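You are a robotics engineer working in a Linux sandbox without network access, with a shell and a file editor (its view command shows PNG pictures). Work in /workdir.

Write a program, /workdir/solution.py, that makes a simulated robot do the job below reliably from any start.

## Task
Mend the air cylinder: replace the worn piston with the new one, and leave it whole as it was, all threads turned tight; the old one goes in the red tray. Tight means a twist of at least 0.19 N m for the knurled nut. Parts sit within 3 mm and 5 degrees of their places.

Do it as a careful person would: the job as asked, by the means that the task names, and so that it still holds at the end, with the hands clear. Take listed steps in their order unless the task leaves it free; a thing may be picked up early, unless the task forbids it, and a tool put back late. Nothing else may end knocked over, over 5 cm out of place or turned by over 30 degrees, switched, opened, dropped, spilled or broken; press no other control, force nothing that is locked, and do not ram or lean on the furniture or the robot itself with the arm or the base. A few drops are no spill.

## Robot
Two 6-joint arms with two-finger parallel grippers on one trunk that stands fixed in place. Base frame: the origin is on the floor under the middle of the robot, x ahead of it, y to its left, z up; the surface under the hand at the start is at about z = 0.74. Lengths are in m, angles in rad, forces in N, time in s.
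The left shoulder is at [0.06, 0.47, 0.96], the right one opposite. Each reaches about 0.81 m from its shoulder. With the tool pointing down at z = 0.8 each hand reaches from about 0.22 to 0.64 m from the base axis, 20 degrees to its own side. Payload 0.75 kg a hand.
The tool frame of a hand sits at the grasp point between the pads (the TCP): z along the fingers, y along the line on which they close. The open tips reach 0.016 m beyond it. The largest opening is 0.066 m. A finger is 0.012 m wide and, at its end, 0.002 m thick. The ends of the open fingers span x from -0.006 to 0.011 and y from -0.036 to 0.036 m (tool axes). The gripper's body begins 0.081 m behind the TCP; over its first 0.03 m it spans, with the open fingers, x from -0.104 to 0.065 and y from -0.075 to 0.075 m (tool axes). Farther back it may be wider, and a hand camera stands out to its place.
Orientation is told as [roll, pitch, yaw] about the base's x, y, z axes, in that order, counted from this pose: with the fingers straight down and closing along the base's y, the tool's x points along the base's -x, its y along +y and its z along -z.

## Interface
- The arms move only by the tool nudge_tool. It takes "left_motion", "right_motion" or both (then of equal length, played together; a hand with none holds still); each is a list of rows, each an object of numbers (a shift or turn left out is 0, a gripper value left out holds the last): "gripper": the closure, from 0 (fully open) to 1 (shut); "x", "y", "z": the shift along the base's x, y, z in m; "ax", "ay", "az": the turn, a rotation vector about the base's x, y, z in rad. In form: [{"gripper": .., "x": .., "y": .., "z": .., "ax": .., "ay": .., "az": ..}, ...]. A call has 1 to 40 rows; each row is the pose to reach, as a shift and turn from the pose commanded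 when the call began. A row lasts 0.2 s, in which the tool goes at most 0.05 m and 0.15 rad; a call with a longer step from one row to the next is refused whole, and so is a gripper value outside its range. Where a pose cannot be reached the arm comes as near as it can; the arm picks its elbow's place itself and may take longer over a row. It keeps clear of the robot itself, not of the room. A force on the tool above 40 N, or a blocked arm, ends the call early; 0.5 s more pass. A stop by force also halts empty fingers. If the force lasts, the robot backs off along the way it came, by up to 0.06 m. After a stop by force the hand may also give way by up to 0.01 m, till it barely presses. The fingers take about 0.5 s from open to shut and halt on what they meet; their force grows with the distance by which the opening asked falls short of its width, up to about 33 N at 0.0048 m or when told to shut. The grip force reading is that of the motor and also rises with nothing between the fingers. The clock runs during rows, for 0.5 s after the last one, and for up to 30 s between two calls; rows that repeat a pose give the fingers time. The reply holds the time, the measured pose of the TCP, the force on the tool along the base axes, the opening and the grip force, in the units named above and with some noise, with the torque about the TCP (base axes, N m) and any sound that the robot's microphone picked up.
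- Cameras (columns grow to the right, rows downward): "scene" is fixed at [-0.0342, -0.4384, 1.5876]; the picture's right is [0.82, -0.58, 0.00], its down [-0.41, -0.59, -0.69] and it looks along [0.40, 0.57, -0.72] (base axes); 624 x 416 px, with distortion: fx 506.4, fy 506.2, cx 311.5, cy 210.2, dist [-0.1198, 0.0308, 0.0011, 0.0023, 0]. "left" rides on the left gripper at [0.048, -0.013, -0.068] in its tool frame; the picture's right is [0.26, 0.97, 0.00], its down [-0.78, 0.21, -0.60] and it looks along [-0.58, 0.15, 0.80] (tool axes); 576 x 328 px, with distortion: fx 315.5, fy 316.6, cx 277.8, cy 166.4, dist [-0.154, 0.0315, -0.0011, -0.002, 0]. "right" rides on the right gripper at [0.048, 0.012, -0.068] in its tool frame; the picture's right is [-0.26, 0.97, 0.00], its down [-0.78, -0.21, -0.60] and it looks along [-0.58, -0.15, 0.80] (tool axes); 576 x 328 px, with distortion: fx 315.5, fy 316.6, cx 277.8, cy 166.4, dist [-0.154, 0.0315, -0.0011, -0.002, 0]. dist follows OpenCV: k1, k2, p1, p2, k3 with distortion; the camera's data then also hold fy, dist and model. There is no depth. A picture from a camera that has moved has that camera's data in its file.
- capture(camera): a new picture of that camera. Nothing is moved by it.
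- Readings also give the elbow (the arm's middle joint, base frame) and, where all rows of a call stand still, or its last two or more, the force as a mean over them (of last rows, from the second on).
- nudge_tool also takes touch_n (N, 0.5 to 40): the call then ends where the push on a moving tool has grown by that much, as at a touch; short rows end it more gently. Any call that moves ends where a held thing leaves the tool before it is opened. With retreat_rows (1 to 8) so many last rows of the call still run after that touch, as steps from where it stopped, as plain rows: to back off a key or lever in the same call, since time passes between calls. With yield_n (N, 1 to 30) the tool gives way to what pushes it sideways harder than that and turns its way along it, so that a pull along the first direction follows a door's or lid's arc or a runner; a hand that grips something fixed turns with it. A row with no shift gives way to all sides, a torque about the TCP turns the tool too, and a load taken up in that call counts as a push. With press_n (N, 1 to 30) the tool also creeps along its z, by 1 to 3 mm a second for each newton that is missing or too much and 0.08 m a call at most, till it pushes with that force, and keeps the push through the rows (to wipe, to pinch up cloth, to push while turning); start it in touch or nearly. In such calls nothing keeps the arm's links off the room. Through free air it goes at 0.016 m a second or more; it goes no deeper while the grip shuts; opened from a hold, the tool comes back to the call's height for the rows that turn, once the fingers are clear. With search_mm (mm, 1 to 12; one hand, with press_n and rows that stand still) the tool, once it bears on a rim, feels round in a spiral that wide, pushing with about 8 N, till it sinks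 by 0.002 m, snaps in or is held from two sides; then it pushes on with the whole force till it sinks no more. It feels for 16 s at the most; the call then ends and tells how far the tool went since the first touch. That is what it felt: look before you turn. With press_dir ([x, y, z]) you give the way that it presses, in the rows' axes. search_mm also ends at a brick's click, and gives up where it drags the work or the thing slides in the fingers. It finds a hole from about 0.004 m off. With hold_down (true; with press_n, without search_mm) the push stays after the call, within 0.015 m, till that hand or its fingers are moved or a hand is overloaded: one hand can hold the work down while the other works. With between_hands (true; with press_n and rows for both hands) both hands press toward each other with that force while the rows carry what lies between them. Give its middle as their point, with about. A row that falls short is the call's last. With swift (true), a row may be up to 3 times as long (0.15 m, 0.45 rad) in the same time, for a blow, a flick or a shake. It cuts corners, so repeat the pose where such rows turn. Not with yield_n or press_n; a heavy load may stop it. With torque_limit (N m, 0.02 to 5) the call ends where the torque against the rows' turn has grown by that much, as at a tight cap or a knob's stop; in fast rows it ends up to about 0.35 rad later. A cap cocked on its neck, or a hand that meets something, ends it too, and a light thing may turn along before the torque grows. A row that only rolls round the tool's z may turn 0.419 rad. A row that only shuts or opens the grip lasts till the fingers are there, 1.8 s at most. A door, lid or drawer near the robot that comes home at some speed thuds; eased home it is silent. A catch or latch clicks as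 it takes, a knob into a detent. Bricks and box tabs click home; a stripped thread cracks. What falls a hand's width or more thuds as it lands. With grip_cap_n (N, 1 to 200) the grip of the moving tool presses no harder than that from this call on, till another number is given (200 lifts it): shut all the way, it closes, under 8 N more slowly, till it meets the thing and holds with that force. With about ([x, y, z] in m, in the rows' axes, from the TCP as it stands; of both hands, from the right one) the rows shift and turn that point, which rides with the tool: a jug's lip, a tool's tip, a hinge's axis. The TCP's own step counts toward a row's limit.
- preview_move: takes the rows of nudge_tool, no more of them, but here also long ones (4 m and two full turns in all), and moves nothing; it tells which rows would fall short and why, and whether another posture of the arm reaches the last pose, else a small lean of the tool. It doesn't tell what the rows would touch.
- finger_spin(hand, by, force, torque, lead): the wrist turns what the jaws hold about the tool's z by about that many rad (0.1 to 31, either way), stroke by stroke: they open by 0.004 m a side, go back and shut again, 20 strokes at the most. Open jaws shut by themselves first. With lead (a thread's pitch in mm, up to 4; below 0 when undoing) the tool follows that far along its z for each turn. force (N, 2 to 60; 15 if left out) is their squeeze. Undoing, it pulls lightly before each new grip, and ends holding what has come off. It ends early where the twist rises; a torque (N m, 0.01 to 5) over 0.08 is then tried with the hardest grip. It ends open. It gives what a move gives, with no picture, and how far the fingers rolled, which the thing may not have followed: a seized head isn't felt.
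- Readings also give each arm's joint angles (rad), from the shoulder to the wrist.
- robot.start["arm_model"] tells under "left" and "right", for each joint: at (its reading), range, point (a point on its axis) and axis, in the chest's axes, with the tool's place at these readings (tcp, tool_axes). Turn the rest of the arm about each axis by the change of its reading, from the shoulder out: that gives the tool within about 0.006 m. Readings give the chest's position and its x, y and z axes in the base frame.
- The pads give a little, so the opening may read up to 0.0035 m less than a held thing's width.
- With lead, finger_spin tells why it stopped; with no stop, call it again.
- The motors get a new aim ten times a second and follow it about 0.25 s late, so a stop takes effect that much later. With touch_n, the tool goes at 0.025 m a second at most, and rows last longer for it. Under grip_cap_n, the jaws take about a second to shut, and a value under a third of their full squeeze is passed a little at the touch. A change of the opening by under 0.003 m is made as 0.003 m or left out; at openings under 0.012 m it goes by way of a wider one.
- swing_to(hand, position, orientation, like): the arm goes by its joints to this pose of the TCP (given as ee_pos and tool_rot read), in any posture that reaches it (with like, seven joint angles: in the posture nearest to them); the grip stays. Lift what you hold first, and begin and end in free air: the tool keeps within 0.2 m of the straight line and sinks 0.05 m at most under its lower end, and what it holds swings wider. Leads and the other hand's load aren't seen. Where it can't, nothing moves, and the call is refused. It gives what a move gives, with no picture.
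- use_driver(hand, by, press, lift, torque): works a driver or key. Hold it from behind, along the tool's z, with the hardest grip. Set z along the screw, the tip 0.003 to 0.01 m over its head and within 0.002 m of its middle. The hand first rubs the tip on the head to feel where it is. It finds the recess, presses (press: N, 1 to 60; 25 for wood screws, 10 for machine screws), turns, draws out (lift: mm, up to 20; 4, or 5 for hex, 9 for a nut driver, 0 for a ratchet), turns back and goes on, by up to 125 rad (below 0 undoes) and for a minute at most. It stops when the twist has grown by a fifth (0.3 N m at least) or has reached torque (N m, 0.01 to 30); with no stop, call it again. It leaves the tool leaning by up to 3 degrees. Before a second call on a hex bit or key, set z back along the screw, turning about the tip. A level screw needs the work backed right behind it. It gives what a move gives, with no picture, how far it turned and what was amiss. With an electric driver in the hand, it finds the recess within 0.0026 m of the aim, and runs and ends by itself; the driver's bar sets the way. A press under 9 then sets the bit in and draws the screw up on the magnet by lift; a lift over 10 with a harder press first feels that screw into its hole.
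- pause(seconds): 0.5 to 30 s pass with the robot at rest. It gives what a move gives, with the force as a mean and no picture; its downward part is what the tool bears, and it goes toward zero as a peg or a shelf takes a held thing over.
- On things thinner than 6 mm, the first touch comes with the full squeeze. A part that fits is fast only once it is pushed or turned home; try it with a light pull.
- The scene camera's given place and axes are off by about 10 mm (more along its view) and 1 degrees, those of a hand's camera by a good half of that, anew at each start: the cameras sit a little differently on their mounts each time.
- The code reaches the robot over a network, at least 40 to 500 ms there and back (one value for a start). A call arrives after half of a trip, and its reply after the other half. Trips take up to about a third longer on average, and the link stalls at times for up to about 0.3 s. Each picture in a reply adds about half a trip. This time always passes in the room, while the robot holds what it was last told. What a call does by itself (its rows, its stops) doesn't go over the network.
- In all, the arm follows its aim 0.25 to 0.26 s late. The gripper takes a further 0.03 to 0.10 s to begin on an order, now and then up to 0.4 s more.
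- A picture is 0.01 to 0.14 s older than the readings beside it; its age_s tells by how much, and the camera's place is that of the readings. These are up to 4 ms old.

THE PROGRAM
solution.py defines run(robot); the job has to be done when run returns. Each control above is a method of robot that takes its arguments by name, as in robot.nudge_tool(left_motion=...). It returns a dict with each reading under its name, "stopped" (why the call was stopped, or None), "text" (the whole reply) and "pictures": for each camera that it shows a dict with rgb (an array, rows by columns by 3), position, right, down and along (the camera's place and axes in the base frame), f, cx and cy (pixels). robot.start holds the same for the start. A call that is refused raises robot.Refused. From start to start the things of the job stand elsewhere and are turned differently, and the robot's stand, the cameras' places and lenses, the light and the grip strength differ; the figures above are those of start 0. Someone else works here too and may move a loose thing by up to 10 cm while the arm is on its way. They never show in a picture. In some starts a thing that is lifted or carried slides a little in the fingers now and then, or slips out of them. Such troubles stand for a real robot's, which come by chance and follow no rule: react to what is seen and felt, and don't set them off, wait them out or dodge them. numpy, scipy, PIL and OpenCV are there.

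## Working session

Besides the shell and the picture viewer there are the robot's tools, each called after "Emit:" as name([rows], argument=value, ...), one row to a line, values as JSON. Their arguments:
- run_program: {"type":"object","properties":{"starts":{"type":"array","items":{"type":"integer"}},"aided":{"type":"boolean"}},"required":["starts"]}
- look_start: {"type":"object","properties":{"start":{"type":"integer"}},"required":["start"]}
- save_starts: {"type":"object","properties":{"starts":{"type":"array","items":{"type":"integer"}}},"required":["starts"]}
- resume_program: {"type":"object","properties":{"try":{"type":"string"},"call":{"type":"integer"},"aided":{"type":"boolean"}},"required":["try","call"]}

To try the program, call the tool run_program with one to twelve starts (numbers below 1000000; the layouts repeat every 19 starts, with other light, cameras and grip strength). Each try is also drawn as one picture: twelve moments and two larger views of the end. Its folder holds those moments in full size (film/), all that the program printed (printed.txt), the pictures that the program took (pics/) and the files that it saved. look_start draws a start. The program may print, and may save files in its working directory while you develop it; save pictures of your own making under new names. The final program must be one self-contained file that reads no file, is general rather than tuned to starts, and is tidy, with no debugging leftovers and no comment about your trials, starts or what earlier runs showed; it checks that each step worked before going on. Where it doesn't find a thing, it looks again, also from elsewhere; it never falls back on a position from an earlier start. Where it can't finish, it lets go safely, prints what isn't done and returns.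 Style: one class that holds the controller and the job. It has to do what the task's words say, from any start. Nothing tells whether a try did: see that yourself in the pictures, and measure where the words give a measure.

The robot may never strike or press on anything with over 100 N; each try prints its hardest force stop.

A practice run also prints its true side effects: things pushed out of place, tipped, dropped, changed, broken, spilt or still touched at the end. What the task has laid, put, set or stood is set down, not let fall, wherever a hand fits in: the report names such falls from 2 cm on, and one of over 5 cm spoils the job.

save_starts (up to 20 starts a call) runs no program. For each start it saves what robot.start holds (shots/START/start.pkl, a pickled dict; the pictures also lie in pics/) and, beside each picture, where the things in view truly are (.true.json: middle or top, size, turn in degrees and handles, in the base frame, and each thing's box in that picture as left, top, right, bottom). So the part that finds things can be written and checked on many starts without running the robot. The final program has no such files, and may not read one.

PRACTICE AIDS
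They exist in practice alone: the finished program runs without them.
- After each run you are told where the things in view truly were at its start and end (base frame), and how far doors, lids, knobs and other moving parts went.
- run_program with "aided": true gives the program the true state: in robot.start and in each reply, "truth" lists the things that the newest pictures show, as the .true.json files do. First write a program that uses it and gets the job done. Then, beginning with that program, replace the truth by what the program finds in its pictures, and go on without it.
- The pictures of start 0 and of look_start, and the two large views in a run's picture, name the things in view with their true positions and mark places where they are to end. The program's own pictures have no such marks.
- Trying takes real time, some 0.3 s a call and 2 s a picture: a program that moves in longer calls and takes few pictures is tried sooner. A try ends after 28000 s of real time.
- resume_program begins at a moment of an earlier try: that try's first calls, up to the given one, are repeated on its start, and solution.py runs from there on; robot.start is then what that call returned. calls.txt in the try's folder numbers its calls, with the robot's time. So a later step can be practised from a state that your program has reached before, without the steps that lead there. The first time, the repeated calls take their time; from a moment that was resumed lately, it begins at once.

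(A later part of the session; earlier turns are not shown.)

```bash
cd /workdir; cat $(ls -d runs/* | tail -1)/dev.log
```

```text
#3 sight right 0.85 506 [  1.6   0.2  -2.4  -2.4 -11.4 -22.1] err [  1.2  -0.6  -0.4  13.1   4.6 -22.9   3.8  -1.8   2.2   0.   -0.   -0.   -0.3   0.1  -0.3]
#5 sight right 0.84 397 [-0.1  0.5  0.9  5.6  1.5  5.1] err [ -0.1   1.3  -0.7   8.    2.  -17.9   2.   -1.4   2.6   0.   -0.1  -0.1  -4.8   1.3  -3.1]
#7 sight right 0.80 408 [ 0.6 -0.   0.2  0.2  0.9 -1. ] err [  0.    0.3   0.6   6.5   1.4 -17.    1.7  -1.    2.4   0.1  -0.1  -0.1  -5.8   1.5  -3.8]
#9 sight right 0.85 407 [-0.  -0.  -0.3  1.   4.1  1.3] err [  2.6  -0.3   0.8   4.7   2.1 -13.2   2.5  -1.3   2.2   0.1  -0.1  -0.2  -6.6   0.8  -4.4]
#10 above pos [ 0.   0.  -1.4] z [ 0.004 -0.005 -1.   ] q7 0.02 lag [ -5.1 -18.3   7.7   6.1  -4.6  -9.8] sag [-1.5 -3.  -0.9  3.1  0.4 -2.2] F [1.8, 2.5, -0.4] M [-0.01, -0.02, -0.05] open 0.04 0.0
#11 settle pos [-1.  -1.  -1.6] z [-0.003 -0.006 -1.   ] q7 0.02 lag [ -4.6 -17.2   4.4   5.9   4.2  -5.7] sag [-2.2 -3.7 -0.9  3.1 -0.3 -1.9] F [2.0, 3.6, -0.3] M [0.05, -0.05, 0.0] open 0.04 0.1
#12 settle pos [0.5 1.9 2. ] z [ 0.004  0.006 -1.   ] q7 0.02 lag [ -5.6 -16.7  -2.1   5.9  -5.3  -3.8] sag [-3.  -3.6  3.9  3.1 -0.5 -1.9] F [-0.4, 1.2, -1.7] M [-0.02, -0.03, -0.01] open 0.04 0.0
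#13 settle pos [ 0.5 -1.2 -1. ] z [-0.003 -0.007 -1.   ] q7 0.02 lag [-3.3  7.3 12.1  5.6  0.7  1.2] sag [-1.6 -5.2  4.   3.1 -3.  -2.5] F [0.0, 0.4, 1.4] M [0.06, 0.0, 0.01] open 0.04 0.1
#14 settle pos [ 0.3 -1.3 -2.4] z [-0.002 -0.005 -1.   ] q7 0.01 lag [  2.3 -19.8   6.    5.5  -3.5   1.4] sag [-0.5 -6.2  4.   3.1 -0.   3.1] F [1.9, 3.7, -0.2] M [-0.02, 0.03, 0.03] open 0.04 0.0
#15 settle pos [ 0.5 -0.7  0. ] z [-0.003 -0.004 -1.   ] q7 0.02 lag [  3.7 -21.4  -0.4   4.1  -1.8   6.2] sag [ 0.9 -7.6  6.6  3.1 -4.6  2.4] F [0.0, -0.1, -1.8] M [0.05, -0.06, 0.02] open 0.04 0.1
#16 sight right 0.79 450 [-0.1 -0.3  0.1 -1.3  2.2  0.8] err [  2.2  -1.    0.1   4.5   3.2 -13.4   2.3  -1.1   1.6   0.1  -0.1  -0.2  -6.5   0.6  -4.3]
#17 down pos [-1.   0.3 -0.8] z [ 0.002  0.002 -1.   ] q7 0.03 lag [ 0.5  6.4 10.   2.2 -3.4 -6.1] sag [-0.1 -7.3  4.7  3.1 -2.2  0.6] F [0.1, 0.6, 1.4] M [-0.05, 0.04, -0.03] open 0.04 0.0
#18 settle pos [-1.3  0.  -1.2] z [ 0.002 -0.003 -1.   ] q7 0.02 lag [-5.8  4.6 -4.1  4.5  2.3 -3.4] sag [-2.6 -7.3  4.1  3.1 -2.4  0.6] F [-1.7, -2.5, -0.9] M [0.08, -0.02, -0.01] open 0.04 0.1
#19 settle pos [0.8 1.2 1.8] z [ 0.003  0.    -1.   ] q7 0.02 lag [ -5.3 -22.    5.4   8.3  -4.7  -2.3] sag [-2.9 -8.3 10.6  4.8 -7.4  0.6] F [0.4, 0.1, -1.1] M [0.07, -0.03, 0.0] open 0.04 0.1
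#20 settle pos [-0.3 -0.3 -0.8] z [ 0.001  0.003 -1.   ] q7 0.02 lag [ -4.7 -18.9   8.8   7.    0.1   2.5] sag [-2.9 -8.3  3.8  4.3  1.2 -0.8] F [1.7, 3.5, -1.1] M [-0.11, 0.03, 0.0] open 0.04 0.0
#21 settle pos [-0.9 -0.9 -0.8] z [-0.001 -0.    -1.   ] q7 0.02 lag [ -4.8 -18.9  -7.8   6.    5.9  -8. ] sag [-2.9 -8.3  1.3  4.3  1.1 -3. ] F [-0.2, 0.8, -0.7] M [-0.05, -0.02, -0.02] open 0.04 0.0
#22 sight right 0.68 330 [ 0.4 -0.5  0.3 -2.9  0.2  0.3] err [ -0.2  -1.7  -1.2   4.6   4.4 -15.7   1.1  -0.6   0.8   0.1  -0.1  -0.2  -6.6   0.5  -4.5]
STATE s1 at call 22
 #23 t=112.3 finger_spin {'hand': 'right', 'by': -12.0, 'force': 15, 'lead': -1.25, 'torque': 0.5} | fingers rolled: -5.76 / strokes: 3
#23 spun pos [-1.7 -0.7 -1.7] z [ 0.006  0.011 -1.   ] q7 -2.52 lag [  -7.   -10.6  -25.2    8.1   28.7 2532.1] sag [-2.9 -8.3  1.3  4.3  1.1 -3. ] F [0.3, 0.0, -0.9] M [0.07, -0.08, 0.0] open 0.066 0.0
[([0.288, 0.028, 0.846], -90.0, 0), ([0.364, 0.028, 0.846], -90.0, 0), ([0.288, -0.048, 0.848], -138.0, 0), ([0.364, -0.048, 0.846], -90.0, 0)]
 #25 t=186.6 finger_spin {'hand': 'right', 'by': -12.0, 'force': 15, 'lead': -1.25, 'torque': 0.5} | fingers rolled: -4.485 / strokes: 4
#25 spun pos [ 3.5  1.9 -2.2] z [ 0.012  0.006 -1.   ] q7 -2.69 lag [  -3.2  -26.6    1.4   16.4   17.  2701.1] sag [-2.9 -8.3  1.3  4.3  1.1 -3. ] F [0.1, 2.0, 0.8] M [-0.07, 0.05, -0.01] open 0.0658 0.1
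[([0.288, 0.028, 0.846], -90.0, 0), ([0.364, 0.028, 0.846], -90.0, 0), ([0.288, -0.048, 0.849], 143.0, 0), ([0.364, -0.048, 0.846], -90.0, 0)]
 #27 t=267.8 finger_spin {'hand': 'right', 'by': -12.0, 'force': 15, 'lead': -1.25, 'torque': 0.5} | fingers rolled: -6.301 / strokes: 3
#27 spun pos [-0.2  0.2  0.6] z [ 0.009  0.009 -1.   ] q7 -2.60 lag [  -6.7  -12.   -14.1   12.4   18.8 2611.8] sag [-2.9 -8.3  1.3  4.3  1.1 -3. ] F [0.1, -0.3, 0.2] M [-0.01, -0.07, 0.0] open 0.0658 0.1
[([0.288, 0.028, 0.846], -90.0, 0), ([0.364, 0.028, 0.846], -90.0, 0), ([0.288, -0.048, 0.85], 137.0, 0), ([0.364, -0.048, 0.846], -90.0, 0)]
 #29 t=330.7 finger_spin {'hand': 'right', 'by': -12.0, 'force': 15, 'lead': -1.25, 'torque': 0.5} | fingers rolled: -12.008 / strokes: 5
#29 spun pos [2.1 0.1 0.3] z [ 0.007  0.011 -1.   ] q7 -2.02 lag [  -1.3  -14.8  -10.3    9.3   18.7 2032.1] sag [-2.9 -8.3  1.3  4.3  1.1 -3. ] F [0.7, 1.5, 0.0] M [-0.04, 0.04, -0.01] open 0.0375 0.1
[([0.288, 0.028, 0.846], -90.0, 0), ([0.364, 0.028, 0.846], -90.0, 0), ([0.288, -0.048, 0.852], 103.0, 0), ([0.364, -0.048, 0.846], -90.0, 0)]
 #31 t=381.8 finger_spin {'hand': 'right', 'by': -12.0, 'force': 15, 'lead': -1.25, 'torque': 0.5} | stopped: the force on the tool changed by as much as was asked; the commanded pose is now the measured one / fingers rolled: -3.84 / strokes: 2
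#31 spun pos [ 12.3 -13.4  22.4] z [-0.001 -0.038 -0.999] q7 -1.81 lag [  24.     7.5   30.8   27.5  -91.3 1827.1] sag [-2.9 -8.3  1.3  4.3  1.1 -3. ] F [-2.2, -4.3, 3.9] M [0.31, -0.18, 0.04] open 0.0651 0.1
[([0.288, 0.028, 0.846], -90.0, 0), ([0.364, 0.028, 0.846], -90.0, 0), ([0.288, -0.048, 0.853], -38.0, 0), ([0.364, -0.048, 0.846], -90.0, 0)]
 #33 t=386.8 finger_spin {'hand': 'right', 'by': -12.0, 'force': 15, 'lead': -1.25, 'torque': 0.5} | fingers rolled: 0.0 / strokes: 0 / stopped: the jaws are shut, and hold nothing
#33 spun pos [ 12.8 -11.6  22.4] z [ 0.003 -0.028 -1.   ] q7 -1.82 lag [  23.7    8.3   29.6   25.7  -80.7 1828.3] sag [-2.9 -8.3  1.3  4.3  1.1 -3. ] F [1.3, 0.0, 0.7] M [-0.04, 0.01, 0.0] open 0.0 26.0
[([0.288, 0.028, 0.846], -90.0, 0), ([0.364, 0.028, 0.846], -90.0, 0), ([0.288, -0.048, 0.853], -38.0, 0), ([0.364, -0.048, 0.846], -90.0, 0)]
STATE s2 at call 34
```

```bash
cd /workdir && wc -l src/*.py dev/*.py && cat src/a_geom.py src/c_parts.py
```

```text
  128 src/a_geom.py
  259 src/b_vision.py
   22 src/c_parts.py
  252 src/d_ctrl.py
   85 dev/an1.py
   30 dev/an2.py
   32 dev/an3.py
   26 dev/an4.py
   24 dev/an5.py
   44 dev/an6.py
   21 dev/an7.py
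   10 dev/crop.py
   30 dev/e2.py
   26 dev/e3.py
   42 dev/hooks.py
   60 dev/kin.py
   15 dev/mont.py
   20 dev/t_fing.py
   80 dev/vis.py
 1206 total
"""Mend the air cylinder: swap the worn piston for the new one and close the cylinder again.

The hand cameras are calibrated on the fingertips and the arms on the cylinder itself; all parts
are then located by fitting their outlines to the pictures. Poses are 4x4 matrices in a level
world frame that nearly coincides with the robot's base frame.
"""
from types import SimpleNamespace as Record

import cv2
import numpy as np
from scipy.spatial.transform import Rotation

HANDS = ("left", "right")
JOINTS = [0, 1, 3, 4, 5, 6]                   # the readings hold one joint that does not move
TOOL_DOWN = np.diag([-1.0, 1.0, -1.0])
UP = np.array([0.0, 0.0, 1.0])
TABLE = 0.74
WRIST = 0.2                                   # from the wrist's centre to the TCP
FULL_OPENING = 0.066

# Each joint rests where (command - angle) lies within SAG +- FRICTION.
SAG = np.array([0.0, -0.020, -0.006, 0.0, -0.001, 0.0])
FRICTION = np.array([0.0022, 0.0132, 0.0080, 0.0028, 0.0048, 0.0040])


# ---------------------------------------------------------------------------------- geometry

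def turn(vector):
    """The rotation matrix of a rotation vector."""
    return cv2.Rodrigues(np.asarray(vector, float))[0]


def turn_vector(matrix):
    return Rotation.from_matrix(matrix).as_rotvec()


def frame(position=(0, 0, 0), axes=None):
    pose = np.eye(4)
    pose[:3, 3] = position
    if axes is not None:
        pose[:3, :3] = axes
    return pose


def inverse(pose):
    return frame(-pose[:3, :3].T @ pose[:3, 3], pose[:3, :3].T)


def apply(pose, points):
    return np.asarray(points, float) @ pose[:3, :3].T + pose[:3, 3]


def offset(six):
    """The pose made of a shift and a rotation vector."""
    return frame(six[:3], turn(six[3:]))


def offset_of(pose):
    return np.r_[pose[:3, 3], turn_vector(pose[:3, :3])]


def shifted(pose, shift):
    return frame(pose[:3, 3] + shift, pose[:3, :3])


def raised(pose, height):
    return shifted(pose, height * UP)


def between(a, b, share):
    way = turn_vector(b[:3, :3] @ a[:3, :3].T)
    return frame(a[:3, 3] + share * (b[:3, 3] - a[:3, 3]), turn(share * way) @ a[:3, :3])


def norm(vector):
    return float(np.linalg.norm(vector))


def heading(angle):
    return np.array([np.cos(angle), np.sin(angle), 0.0])


def bearing(vector):
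    return float(np.arctan2(vector[1], vector[0]))


def wrap(angle, period=2 * np.pi):
    return (angle + period / 2) % period - period / 2


def tilt_of(pose):
    return float(np.arccos(np.clip(abs(pose[2, 2]), 0, 1)))


def tool_pose(position, yaw, lean=0.0, lean_yaw=None):
    """Fingers down, camera looking toward yaw, fingertips leaning toward lean_yaw."""
    toward = heading(yaw if lean_yaw is None else lean_yaw)
    return frame(position, turn(lean * np.cross(toward, UP)) @ turn(yaw * UP) @ TOOL_DOWN)


def forward(arm, angles):
    """The tool's pose at these joint angles, and its Jacobian."""
    pose, axes, points = np.eye(4), [], []
    for axis, point, angle in zip(arm.axes, arm.points, angles - arm.zero):
        axes.append(pose[:3, :3] @ axis)
        points.append(apply(pose, point))
        rotation = turn(axis * angle)
        pose = pose @ frame(point - rotation @ point, rotation)
    pose = pose @ arm.tool
    axes = np.array(axes)
    return pose, np.r_[np.cross(axes, pose[:3, 3] - np.array(points)).T, axes.T]


def pose_error(goal, pose):
    return np.r_[goal[:3, 3] - pose[:3, 3], turn_vector(goal[:3, :3] @ pose[:3, :3].T)]


def backward(arm, goal, angles):
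    """Joint angles for a tool pose, starting from the given ones, and the error that is left."""
    for _ in range(40):
        pose, jacobian = forward(arm, angles)
        error = pose_error(goal, pose)
        if np.abs(error).max() < 2e-6:
            break
        step = jacobian.T @ np.linalg.solve(jacobian @ jacobian.T + 1e-6 * np.eye(6), error)
        angles = np.clip(angles + step * min(1.0, 0.4 / np.abs(step).max()), *arm.limits)
    return angles, np.abs(error).max()


# ---------------------------------------------------------------------------------- the parts
# The cylinder's and the head's frames lie in the head's top face, a nut's and a piston's in its foot.

HEAD_TOP = 0.098                              # above the bench
STUDS = [np.array([x, y, 0.0]) for x in (-0.038, 0.038) for y in (-0.038, 0.038)]
STUD_TOP = 0.014
NUT_HEIGHT = 0.017
PISTON_FOOT = -0.068
PISTON_HEIGHT = 0.125


def nut_shapes(x=0.0, y=0.0, z=0.0):
    return [rod((x, y), 0.01225, z + 0.006, z + NUT_HEIGHT, dark=1), ring((x, y), 0.0043, z + NUT_HEIGHT)]


NUT = nut_shapes()
HEAD = [plate(0.05, 0.05, 0.0085, -0.015, 0.0), rod((0, 0), 0.018, 0.0, 0.0157 + 0.0005)]
BASE = [plate(0.05, 0.05, 0.008, -0.088, -0.068), prism([[.056, -.072], [.056, .072], [-.056, .072], [-.056, -.072]], -0.098, -0.088)]
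BARREL = [rod((0, 0), 0.0435, -0.068, -0.016)]
ROD_END = [rod((0, 0), 0.008, 0.0175, 0.0555)]
```

```bash
cd /workdir && cat src/b_vision.py
```

```text
# ---------------------------------------------------------------------------------- shapes

def prism(corners, low, high, edges=True):
    """An upright convex solid; its corners run anticlockwise."""
    corners = np.asarray(corners, float)
    sides = np.roll(corners, -1, 0) - corners
    out = sides[:, ::-1] * [1, -1] / np.linalg.norm(sides, axis=1)[:, None]
    shape = Record(planes=np.r_[np.c_[out, np.zeros(len(out))], [UP, -UP]],
                   reach=np.r_[(out * corners).sum(1), high, -low], round=None, edges=[])
    if edges:
        for a, side in zip(corners, sides):
            shape.edges += [segment(np.r_[a, z], np.r_[a + side, z]) for z in (low, high)]
    return shape


def plate(half_x, half_y, chamfer, low, high):
    x, y, c = half_x, half_y, chamfer
    return prism([[x, c - y], [x, y - c], [x - c, y], [c - x, y],
                  [-x, y - c], [-x, c - y], [c - x, -y], [x - c, -y]], low, high)


def segment(a, b, dark=0, step=0.003):
    """Points along an edge: place, direction and whether it is darker on its left."""
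    count = max(1, int(norm(b - a) / step))
    points = a + (np.arange(count)[:, None] + 0.5) / count * (b - a)
    return np.c_[points, np.tile(np.r_[(b - a) / norm(b - a), dark], (count, 1))]


def circle(centre, radius, z, dark=0):
    angles = np.linspace(0, 2 * np.pi, max(14, int(2 * np.pi * radius / 0.0027)), endpoint=False)
    cos, sin, one = np.cos(angles), np.sin(angles), np.ones(len(angles))
    return np.c_[centre[0] + radius * cos, centre[1] + radius * sin, z * one, -sin, cos, 0 * one, dark * one]


def ring(centre, radius, z, dark=0):
    """A round edge that hides nothing."""
    return Record(planes=None, round=None, edges=[circle(centre, radius, z, dark)])


def rod(centre, radius, low, high, dark=0, ends=(True, True), sides=True):
    """An upright round solid."""
    angles = np.arange(20) * np.pi / 10
    shape = prism(np.asarray(centre) + radius * np.c_[np.cos(angles), np.sin(angles)], low, high, False)
    shape.round = Record(centre=np.asarray(centre, float), radius=radius, low=low, high=high,
                         dark=dark, ends=ends, sides=sides)
    return shape


def round_edges(solid, eye):
    """The rims of a round solid and its two side lines as seen from the eye."""
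    edges, view = [], eye[:2] - solid.centre
    if solid.ends[0]:
        edges.append(circle(solid.centre, solid.radius, solid.low, solid.dark))
    if solid.ends[1]:
        rim = circle(solid.centre, solid.radius, solid.high, solid.dark)
        rim[(rim[:, :2] - solid.centre) @ view > solid.radius ** 2, 6] = 0
        edges.append(rim)
    if solid.sides and norm(view) > solid.radius:
        for side in (1, -1):
            angle = bearing(view) + side * np.arccos(solid.radius / norm(view))
            foot = solid.centre + solid.radius * heading(angle)[:2]
            ends = [np.r_[foot, solid.low], np.r_[foot, solid.high]][::side]
            edges.append(segment(*ends, dark=solid.dark))
    return edges


def hidden(points, eye, shapes):
    covered = np.zeros(len(points), bool)
    for shape in shapes:
        if shape.planes is not None:
            slope = (points - eye) @ shape.planes.T
            slope[np.abs(slope) < 1e-12] = 1e-12
            hit = (shape.reach - 0.0002 - shape.planes @ eye) / slope
            enter = np.where(slope < 0, hit, 0).max(1)
            covered |= np.where(slope > 0, hit, 1).min(1).clip(max=1) > enter.clip(min=0)
    return covered


def finger_edges(opening):
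    """The straight edges of both fingertips in the tool frame."""
    lines = [((0.0087, 0.0030, 0.0135), (0.0132, 0.0128, -0.0090), 0.0018),
             ((-0.0001, 0.0, 0.0161), (0.0066, 0.0, 0.0160), 0.0011),
             ((-0.0196, 0.0049, -0.0339), (-0.0022, 0.0001, 0.0148), 0.0026)]
    edges = []
    for side in (1, -1):
        for a, b, step in lines:
            ends = [(np.array(p) + [0, opening / 2, 0]) * [1, side, 1] for p in (a, b)]
            edges.append(segment(*ends[::-side], dark=1, step=step))
    return np.concatenate(edges)


# ---------------------------------------------------------------------------------- pictures

def make_view(picture):
    rgb = np.asarray(picture["rgb"], np.float32)
    axes = np.array([picture["right"], picture["down"], picture["along"]], float).T
    lens = np.array([[picture["f"], 0, picture["cx"]], [0, picture.get("fy", picture["f"]), picture["cy"]], [0, 0, 1]])
    return Record(image=cv2.GaussianBlur(rgb, (0, 0), 0.7), lens=lens,
                  dist=np.array(picture.get("dist", np.zeros(5)), float),
                  pose=frame(picture["position"], Rotation.from_matrix(axes).as_matrix()),
                  free=np.ones(rgb.shape[:2], np.uint8), size=np.array(rgb.shape[1::-1]))


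def project(view, points):
    """Pixels of points given in the camera's frame."""
    depth = np.maximum(points[..., 2], 1e-3)
    x, y = points[..., 0] / depth, points[..., 1] / depth
    r2 = np.minimum(x * x + y * y, 2.5)
    k1, k2, p1, p2, k3 = view.dist
    gain = 1 + r2 * (k1 + r2 * (k2 + r2 * k3))
    bent = np.stack([x * gain + 2 * p1 * x * y + p2 * (r2 + 2 * x * x),
                     y * gain + p1 * (r2 + 2 * y * y) + 2 * p2 * x * y], -1)
    return bent * np.diag(view.lens)[:2] + view.lens[:2, 2]


def rays(view, pixels):
    """Unit directions of pixels in the camera's frame."""
    flat = cv2.undistortPointsIter(np.asarray(pixels, float).reshape(-1, 1, 2), view.lens, view.dist,
                                   None, None, (3, 30, 1e-9)).reshape(-1, 2)
    lines = np.c_[flat, np.ones(len(flat))]
    return lines / np.linalg.norm(lines, axis=1)[:, None]


def sample(image, pixels, border=cv2.BORDER_REPLICATE):
    pixels = pixels.astype(np.float32)
    return cv2.remap(image, pixels[..., 0], pixels[..., 1], cv2.INTER_LINEAR, borderMode=border)


def mask_fingers(view, mount, opening):
    """Mark the pixels that the fingers cover."""
    outline = np.array([(-0.032, 0.008, -0.068), (-0.0196, 0.0049, -0.034), (-0.0017, 0, 0.016), (0.0082, 0, 0.016),
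                        (0.0082, 0.002, 0.016), (0.0142, 0.015, -0.014), (0.021, 0.06, -0.014), (-0.032, 0.06, -0.068)])
    share = np.linspace(0, 1, 8, endpoint=False)[:, None, None]
    outline = (outline + share * (np.roll(outline, -1, 0) - outline)).transpose(1, 0, 2).reshape(-1, 3)
    for side in (1, -1):
        pixels = project(view, apply(inverse(mount), (outline + [0, opening / 2, 0]) * [1, side, 1]))
        cv2.fillPoly(view.free, [np.clip(pixels, -3000, 3000).round().astype(np.int32)], 0)
    view.free = cv2.erode(view.free, np.ones((7, 7), np.uint8))


def in_view(view, pixels):
    inside = ((pixels > 3) & (pixels < view.size - 4)).all(-1)
    spot = np.clip(pixels.round().astype(int), 0, view.size - 1)
    return inside & (view.free[spot[..., 1], spot[..., 0]] > 0)


def edge_pixels(view, pose, edges):
    """Pixels and normals of edge points; pose leads from the thing's frame to the camera's."""
    pixels = project(view, apply(pose, edges[:, :3]))
    along = project(view, apply(pose, edges[:, :3] + 1e-4 * edges[:, 3:6])) - pixels
    return pixels, along[:, ::-1] * [-1, 1] / (np.linalg.norm(along, axis=1)[:, None] + 1e-9)


def visible_edges(view, shapes, pose, others=()):
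    """The edge points of a thing that neither it nor the others, as (shapes, pose), hide."""
    eye = inverse(pose)[:3, 3]
    edges = np.concatenate([edge for shape in shapes
                            for edge in (round_edges(shape.round, eye) if shape.round else shape.edges)])
    edges = edges[in_view(view, project(view, apply(pose, edges[:, :3])))]
    edges = edges[~hidden(edges[:, :3], eye, shapes)]
    for other, other_pose in others:
        back = inverse(other_pose)
        edges = edges[~hidden(apply(back @ pose, edges[:, :3]), back[:3, 3], other)]
    return edges


def nearest_edges(view, pixels, normals, dark, window):
    """For each pixel, the distance along its normal to the picture's edge and that edge's strength."""
    steps = np.arange(-window - 1, window + 1.01, 0.5)
    line = pixels[:, None] + steps[None, :, None] * normals[:, None]
    aside = (normals[:, ::-1] * [1, -1])[:, None]
    profile = sum(sample(view.image, line + k * aside) for k in (-1, 0, 1)) / 3
    change, steps = profile[:, 2:] - profile[:, :-2], steps[1:-1]
    slope = np.where(dark[:, None] * change.sum(2) < 0, 0.0, np.sqrt((change ** 2).mean(2)))
    inner = slope[:, 1:-1]
    merit = ((inner >= slope[:, 2:]) & (inner > slope[:, :-2])) * np.sqrt(inner) * np.exp(-(steps[1:-1] / window) ** 2)
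    row, best = np.arange(len(pixels)), merit.argmax(1) + 1
    a, b, c = slope[row, best - 1], slope[row, best], slope[row, best + 1]
    distance = steps[best] + np.clip(0.25 * (a - c) / np.minimum(a - 2 * b + c, -1e-6), -0.5, 0.5)
    return distance, np.where(merit.max(1) > 0, b, 0.0)


def fit_edges(view, edges_at, pose, spread, windows=(5, 3, 2, 2), prior=None):
    """Refine a pose (thing to camera) so that the thing's edges meet the picture's.

    spread is the covariance, or the six deviations, of the prior pose in the thing's own frame.
    """
    spread = np.asarray(spread, float)
    belief = np.linalg.inv(spread) if spread.ndim == 2 else np.diag(spread ** -2.0)
    prior = pose if prior is None else prior
    result = Record(pose=pose, score=0.0, count=0, information=np.zeros((6, 6)))
    for window in windows:
        edges = edges_at(result.pose)
        if len(edges) < 12:
            return Record(pose=pose, score=0.0, count=0, information=np.zeros((6, 6)))
        pixels, normals = edge_pixels(view, result.pose, edges)
        distance, strength = nearest_edges(view, pixels, normals, edges[:, 6], window)
        moved = [project(view, apply(result.pose @ offset(1e-5 * unit), edges[:, :3])) for unit in np.eye(6)]
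        jacobian = np.stack([((m - pixels) * normals).sum(1) / 1e-5 for m in moved], 1)
        so_far, step = offset_of(inverse(prior) @ result.pose), np.zeros(6)
        for _ in range(5):
            miss = distance - jacobian @ step
            weight = (strength > 2) * strength / (strength + 8) / (1 + (4 * miss / window) ** 2) * (2 / window) ** 2
            information = jacobian.T @ (jacobian * weight[:, None])
            step = np.linalg.solve(information + belief, jacobian.T @ (weight * distance) - belief @ so_far)
        met = (np.abs(distance - jacobian @ step) < 1) & (strength > 2.5)
        result = Record(pose=result.pose @ offset(step), score=float(met.mean()), count=int(met.sum()),
                        information=information)
    return result


def edge_maps(image, blur):
    """For 16 directions, how clearly each pixel lies on an edge across it: any edge, and one that brightens."""
    smooth = cv2.GaussianBlur(image, (0, 0), blur)
    gx, gy = (cv2.Sobel(smooth, -1, *order) * blur / 8 for order in ((1, 0), (0, 1)))
    xx, xy, yy = (gx * gx).mean(2), (gx * gy).mean(2), (gy * gy).mean(2)
    power, light_x, light_y = xx + yy + 1e-6, gx.sum(2), gy.sum(2)
    clear = np.sqrt(power) / (np.sqrt(power) + 5)
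    maps = []
    for angle in np.arange(16) * np.pi / 8:
        c, s = float(np.cos(angle)), float(np.sin(angle))
        across = ((c * c * xx + 2 * c * s * xy + s * s * yy) / power) ** 3 * clear
        maps.append((across, across * (c * light_x + s * light_y > 0)))
    return np.array(maps, np.float32)


def direction_index(normals):
    return np.round(np.arctan2(normals[:, 1], normals[:, 0]) / (np.pi / 8)).astype(int) % 16


def peaks(score, count, radius):
    """The best places (column, row) in a score map, kept apart by the radius."""
    score, found = score.copy(), []
    for _ in range(count):
        row, column = np.unravel_index(score.argmax(), score.shape)
        found.append((float(score[row, column]), np.array([column, row])))
        cv2.circle(score, (int(column), int(row)), int(radius), -1.0, -1)
    return found


def slide_edges(view, edges_at, poses, reach, count=3):
    """Slide each pose across the picture by up to reach pixels; the best results, best first."""
    maps = edge_maps(view.image, 1.5)
    maps[:, :, view.free == 0] = 0.15
    maps = np.pad(maps, ((0, 0), (0, 0), (reach, reach), (reach, reach)), constant_values=0.15)
    found = []
    for pose in poses:
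        edges = edges_at(pose)
        if len(edges) < 12:
            continue
        pixels, normals = edge_pixels(view, pose, edges)
        total = sum(maps[k, int(dark), y:y + 2 * reach + 1:2, x:x + 2 * reach + 1:2]
                    for (x, y), k, dark in zip(pixels.round().astype(int), direction_index(normals), edges[:, 6]))
        for score, spot in peaks(total / len(edges), count, 4):
            a, b = rays(view, [pixels.mean(0), pixels.mean(0) + 2 * spot - reach])
            found.append((score, frame(axes=turn(np.cross(a, b))) @ pose))
    return [pose for _, pose in sorted(found, key=lambda item: -item[0])[:count]]
```

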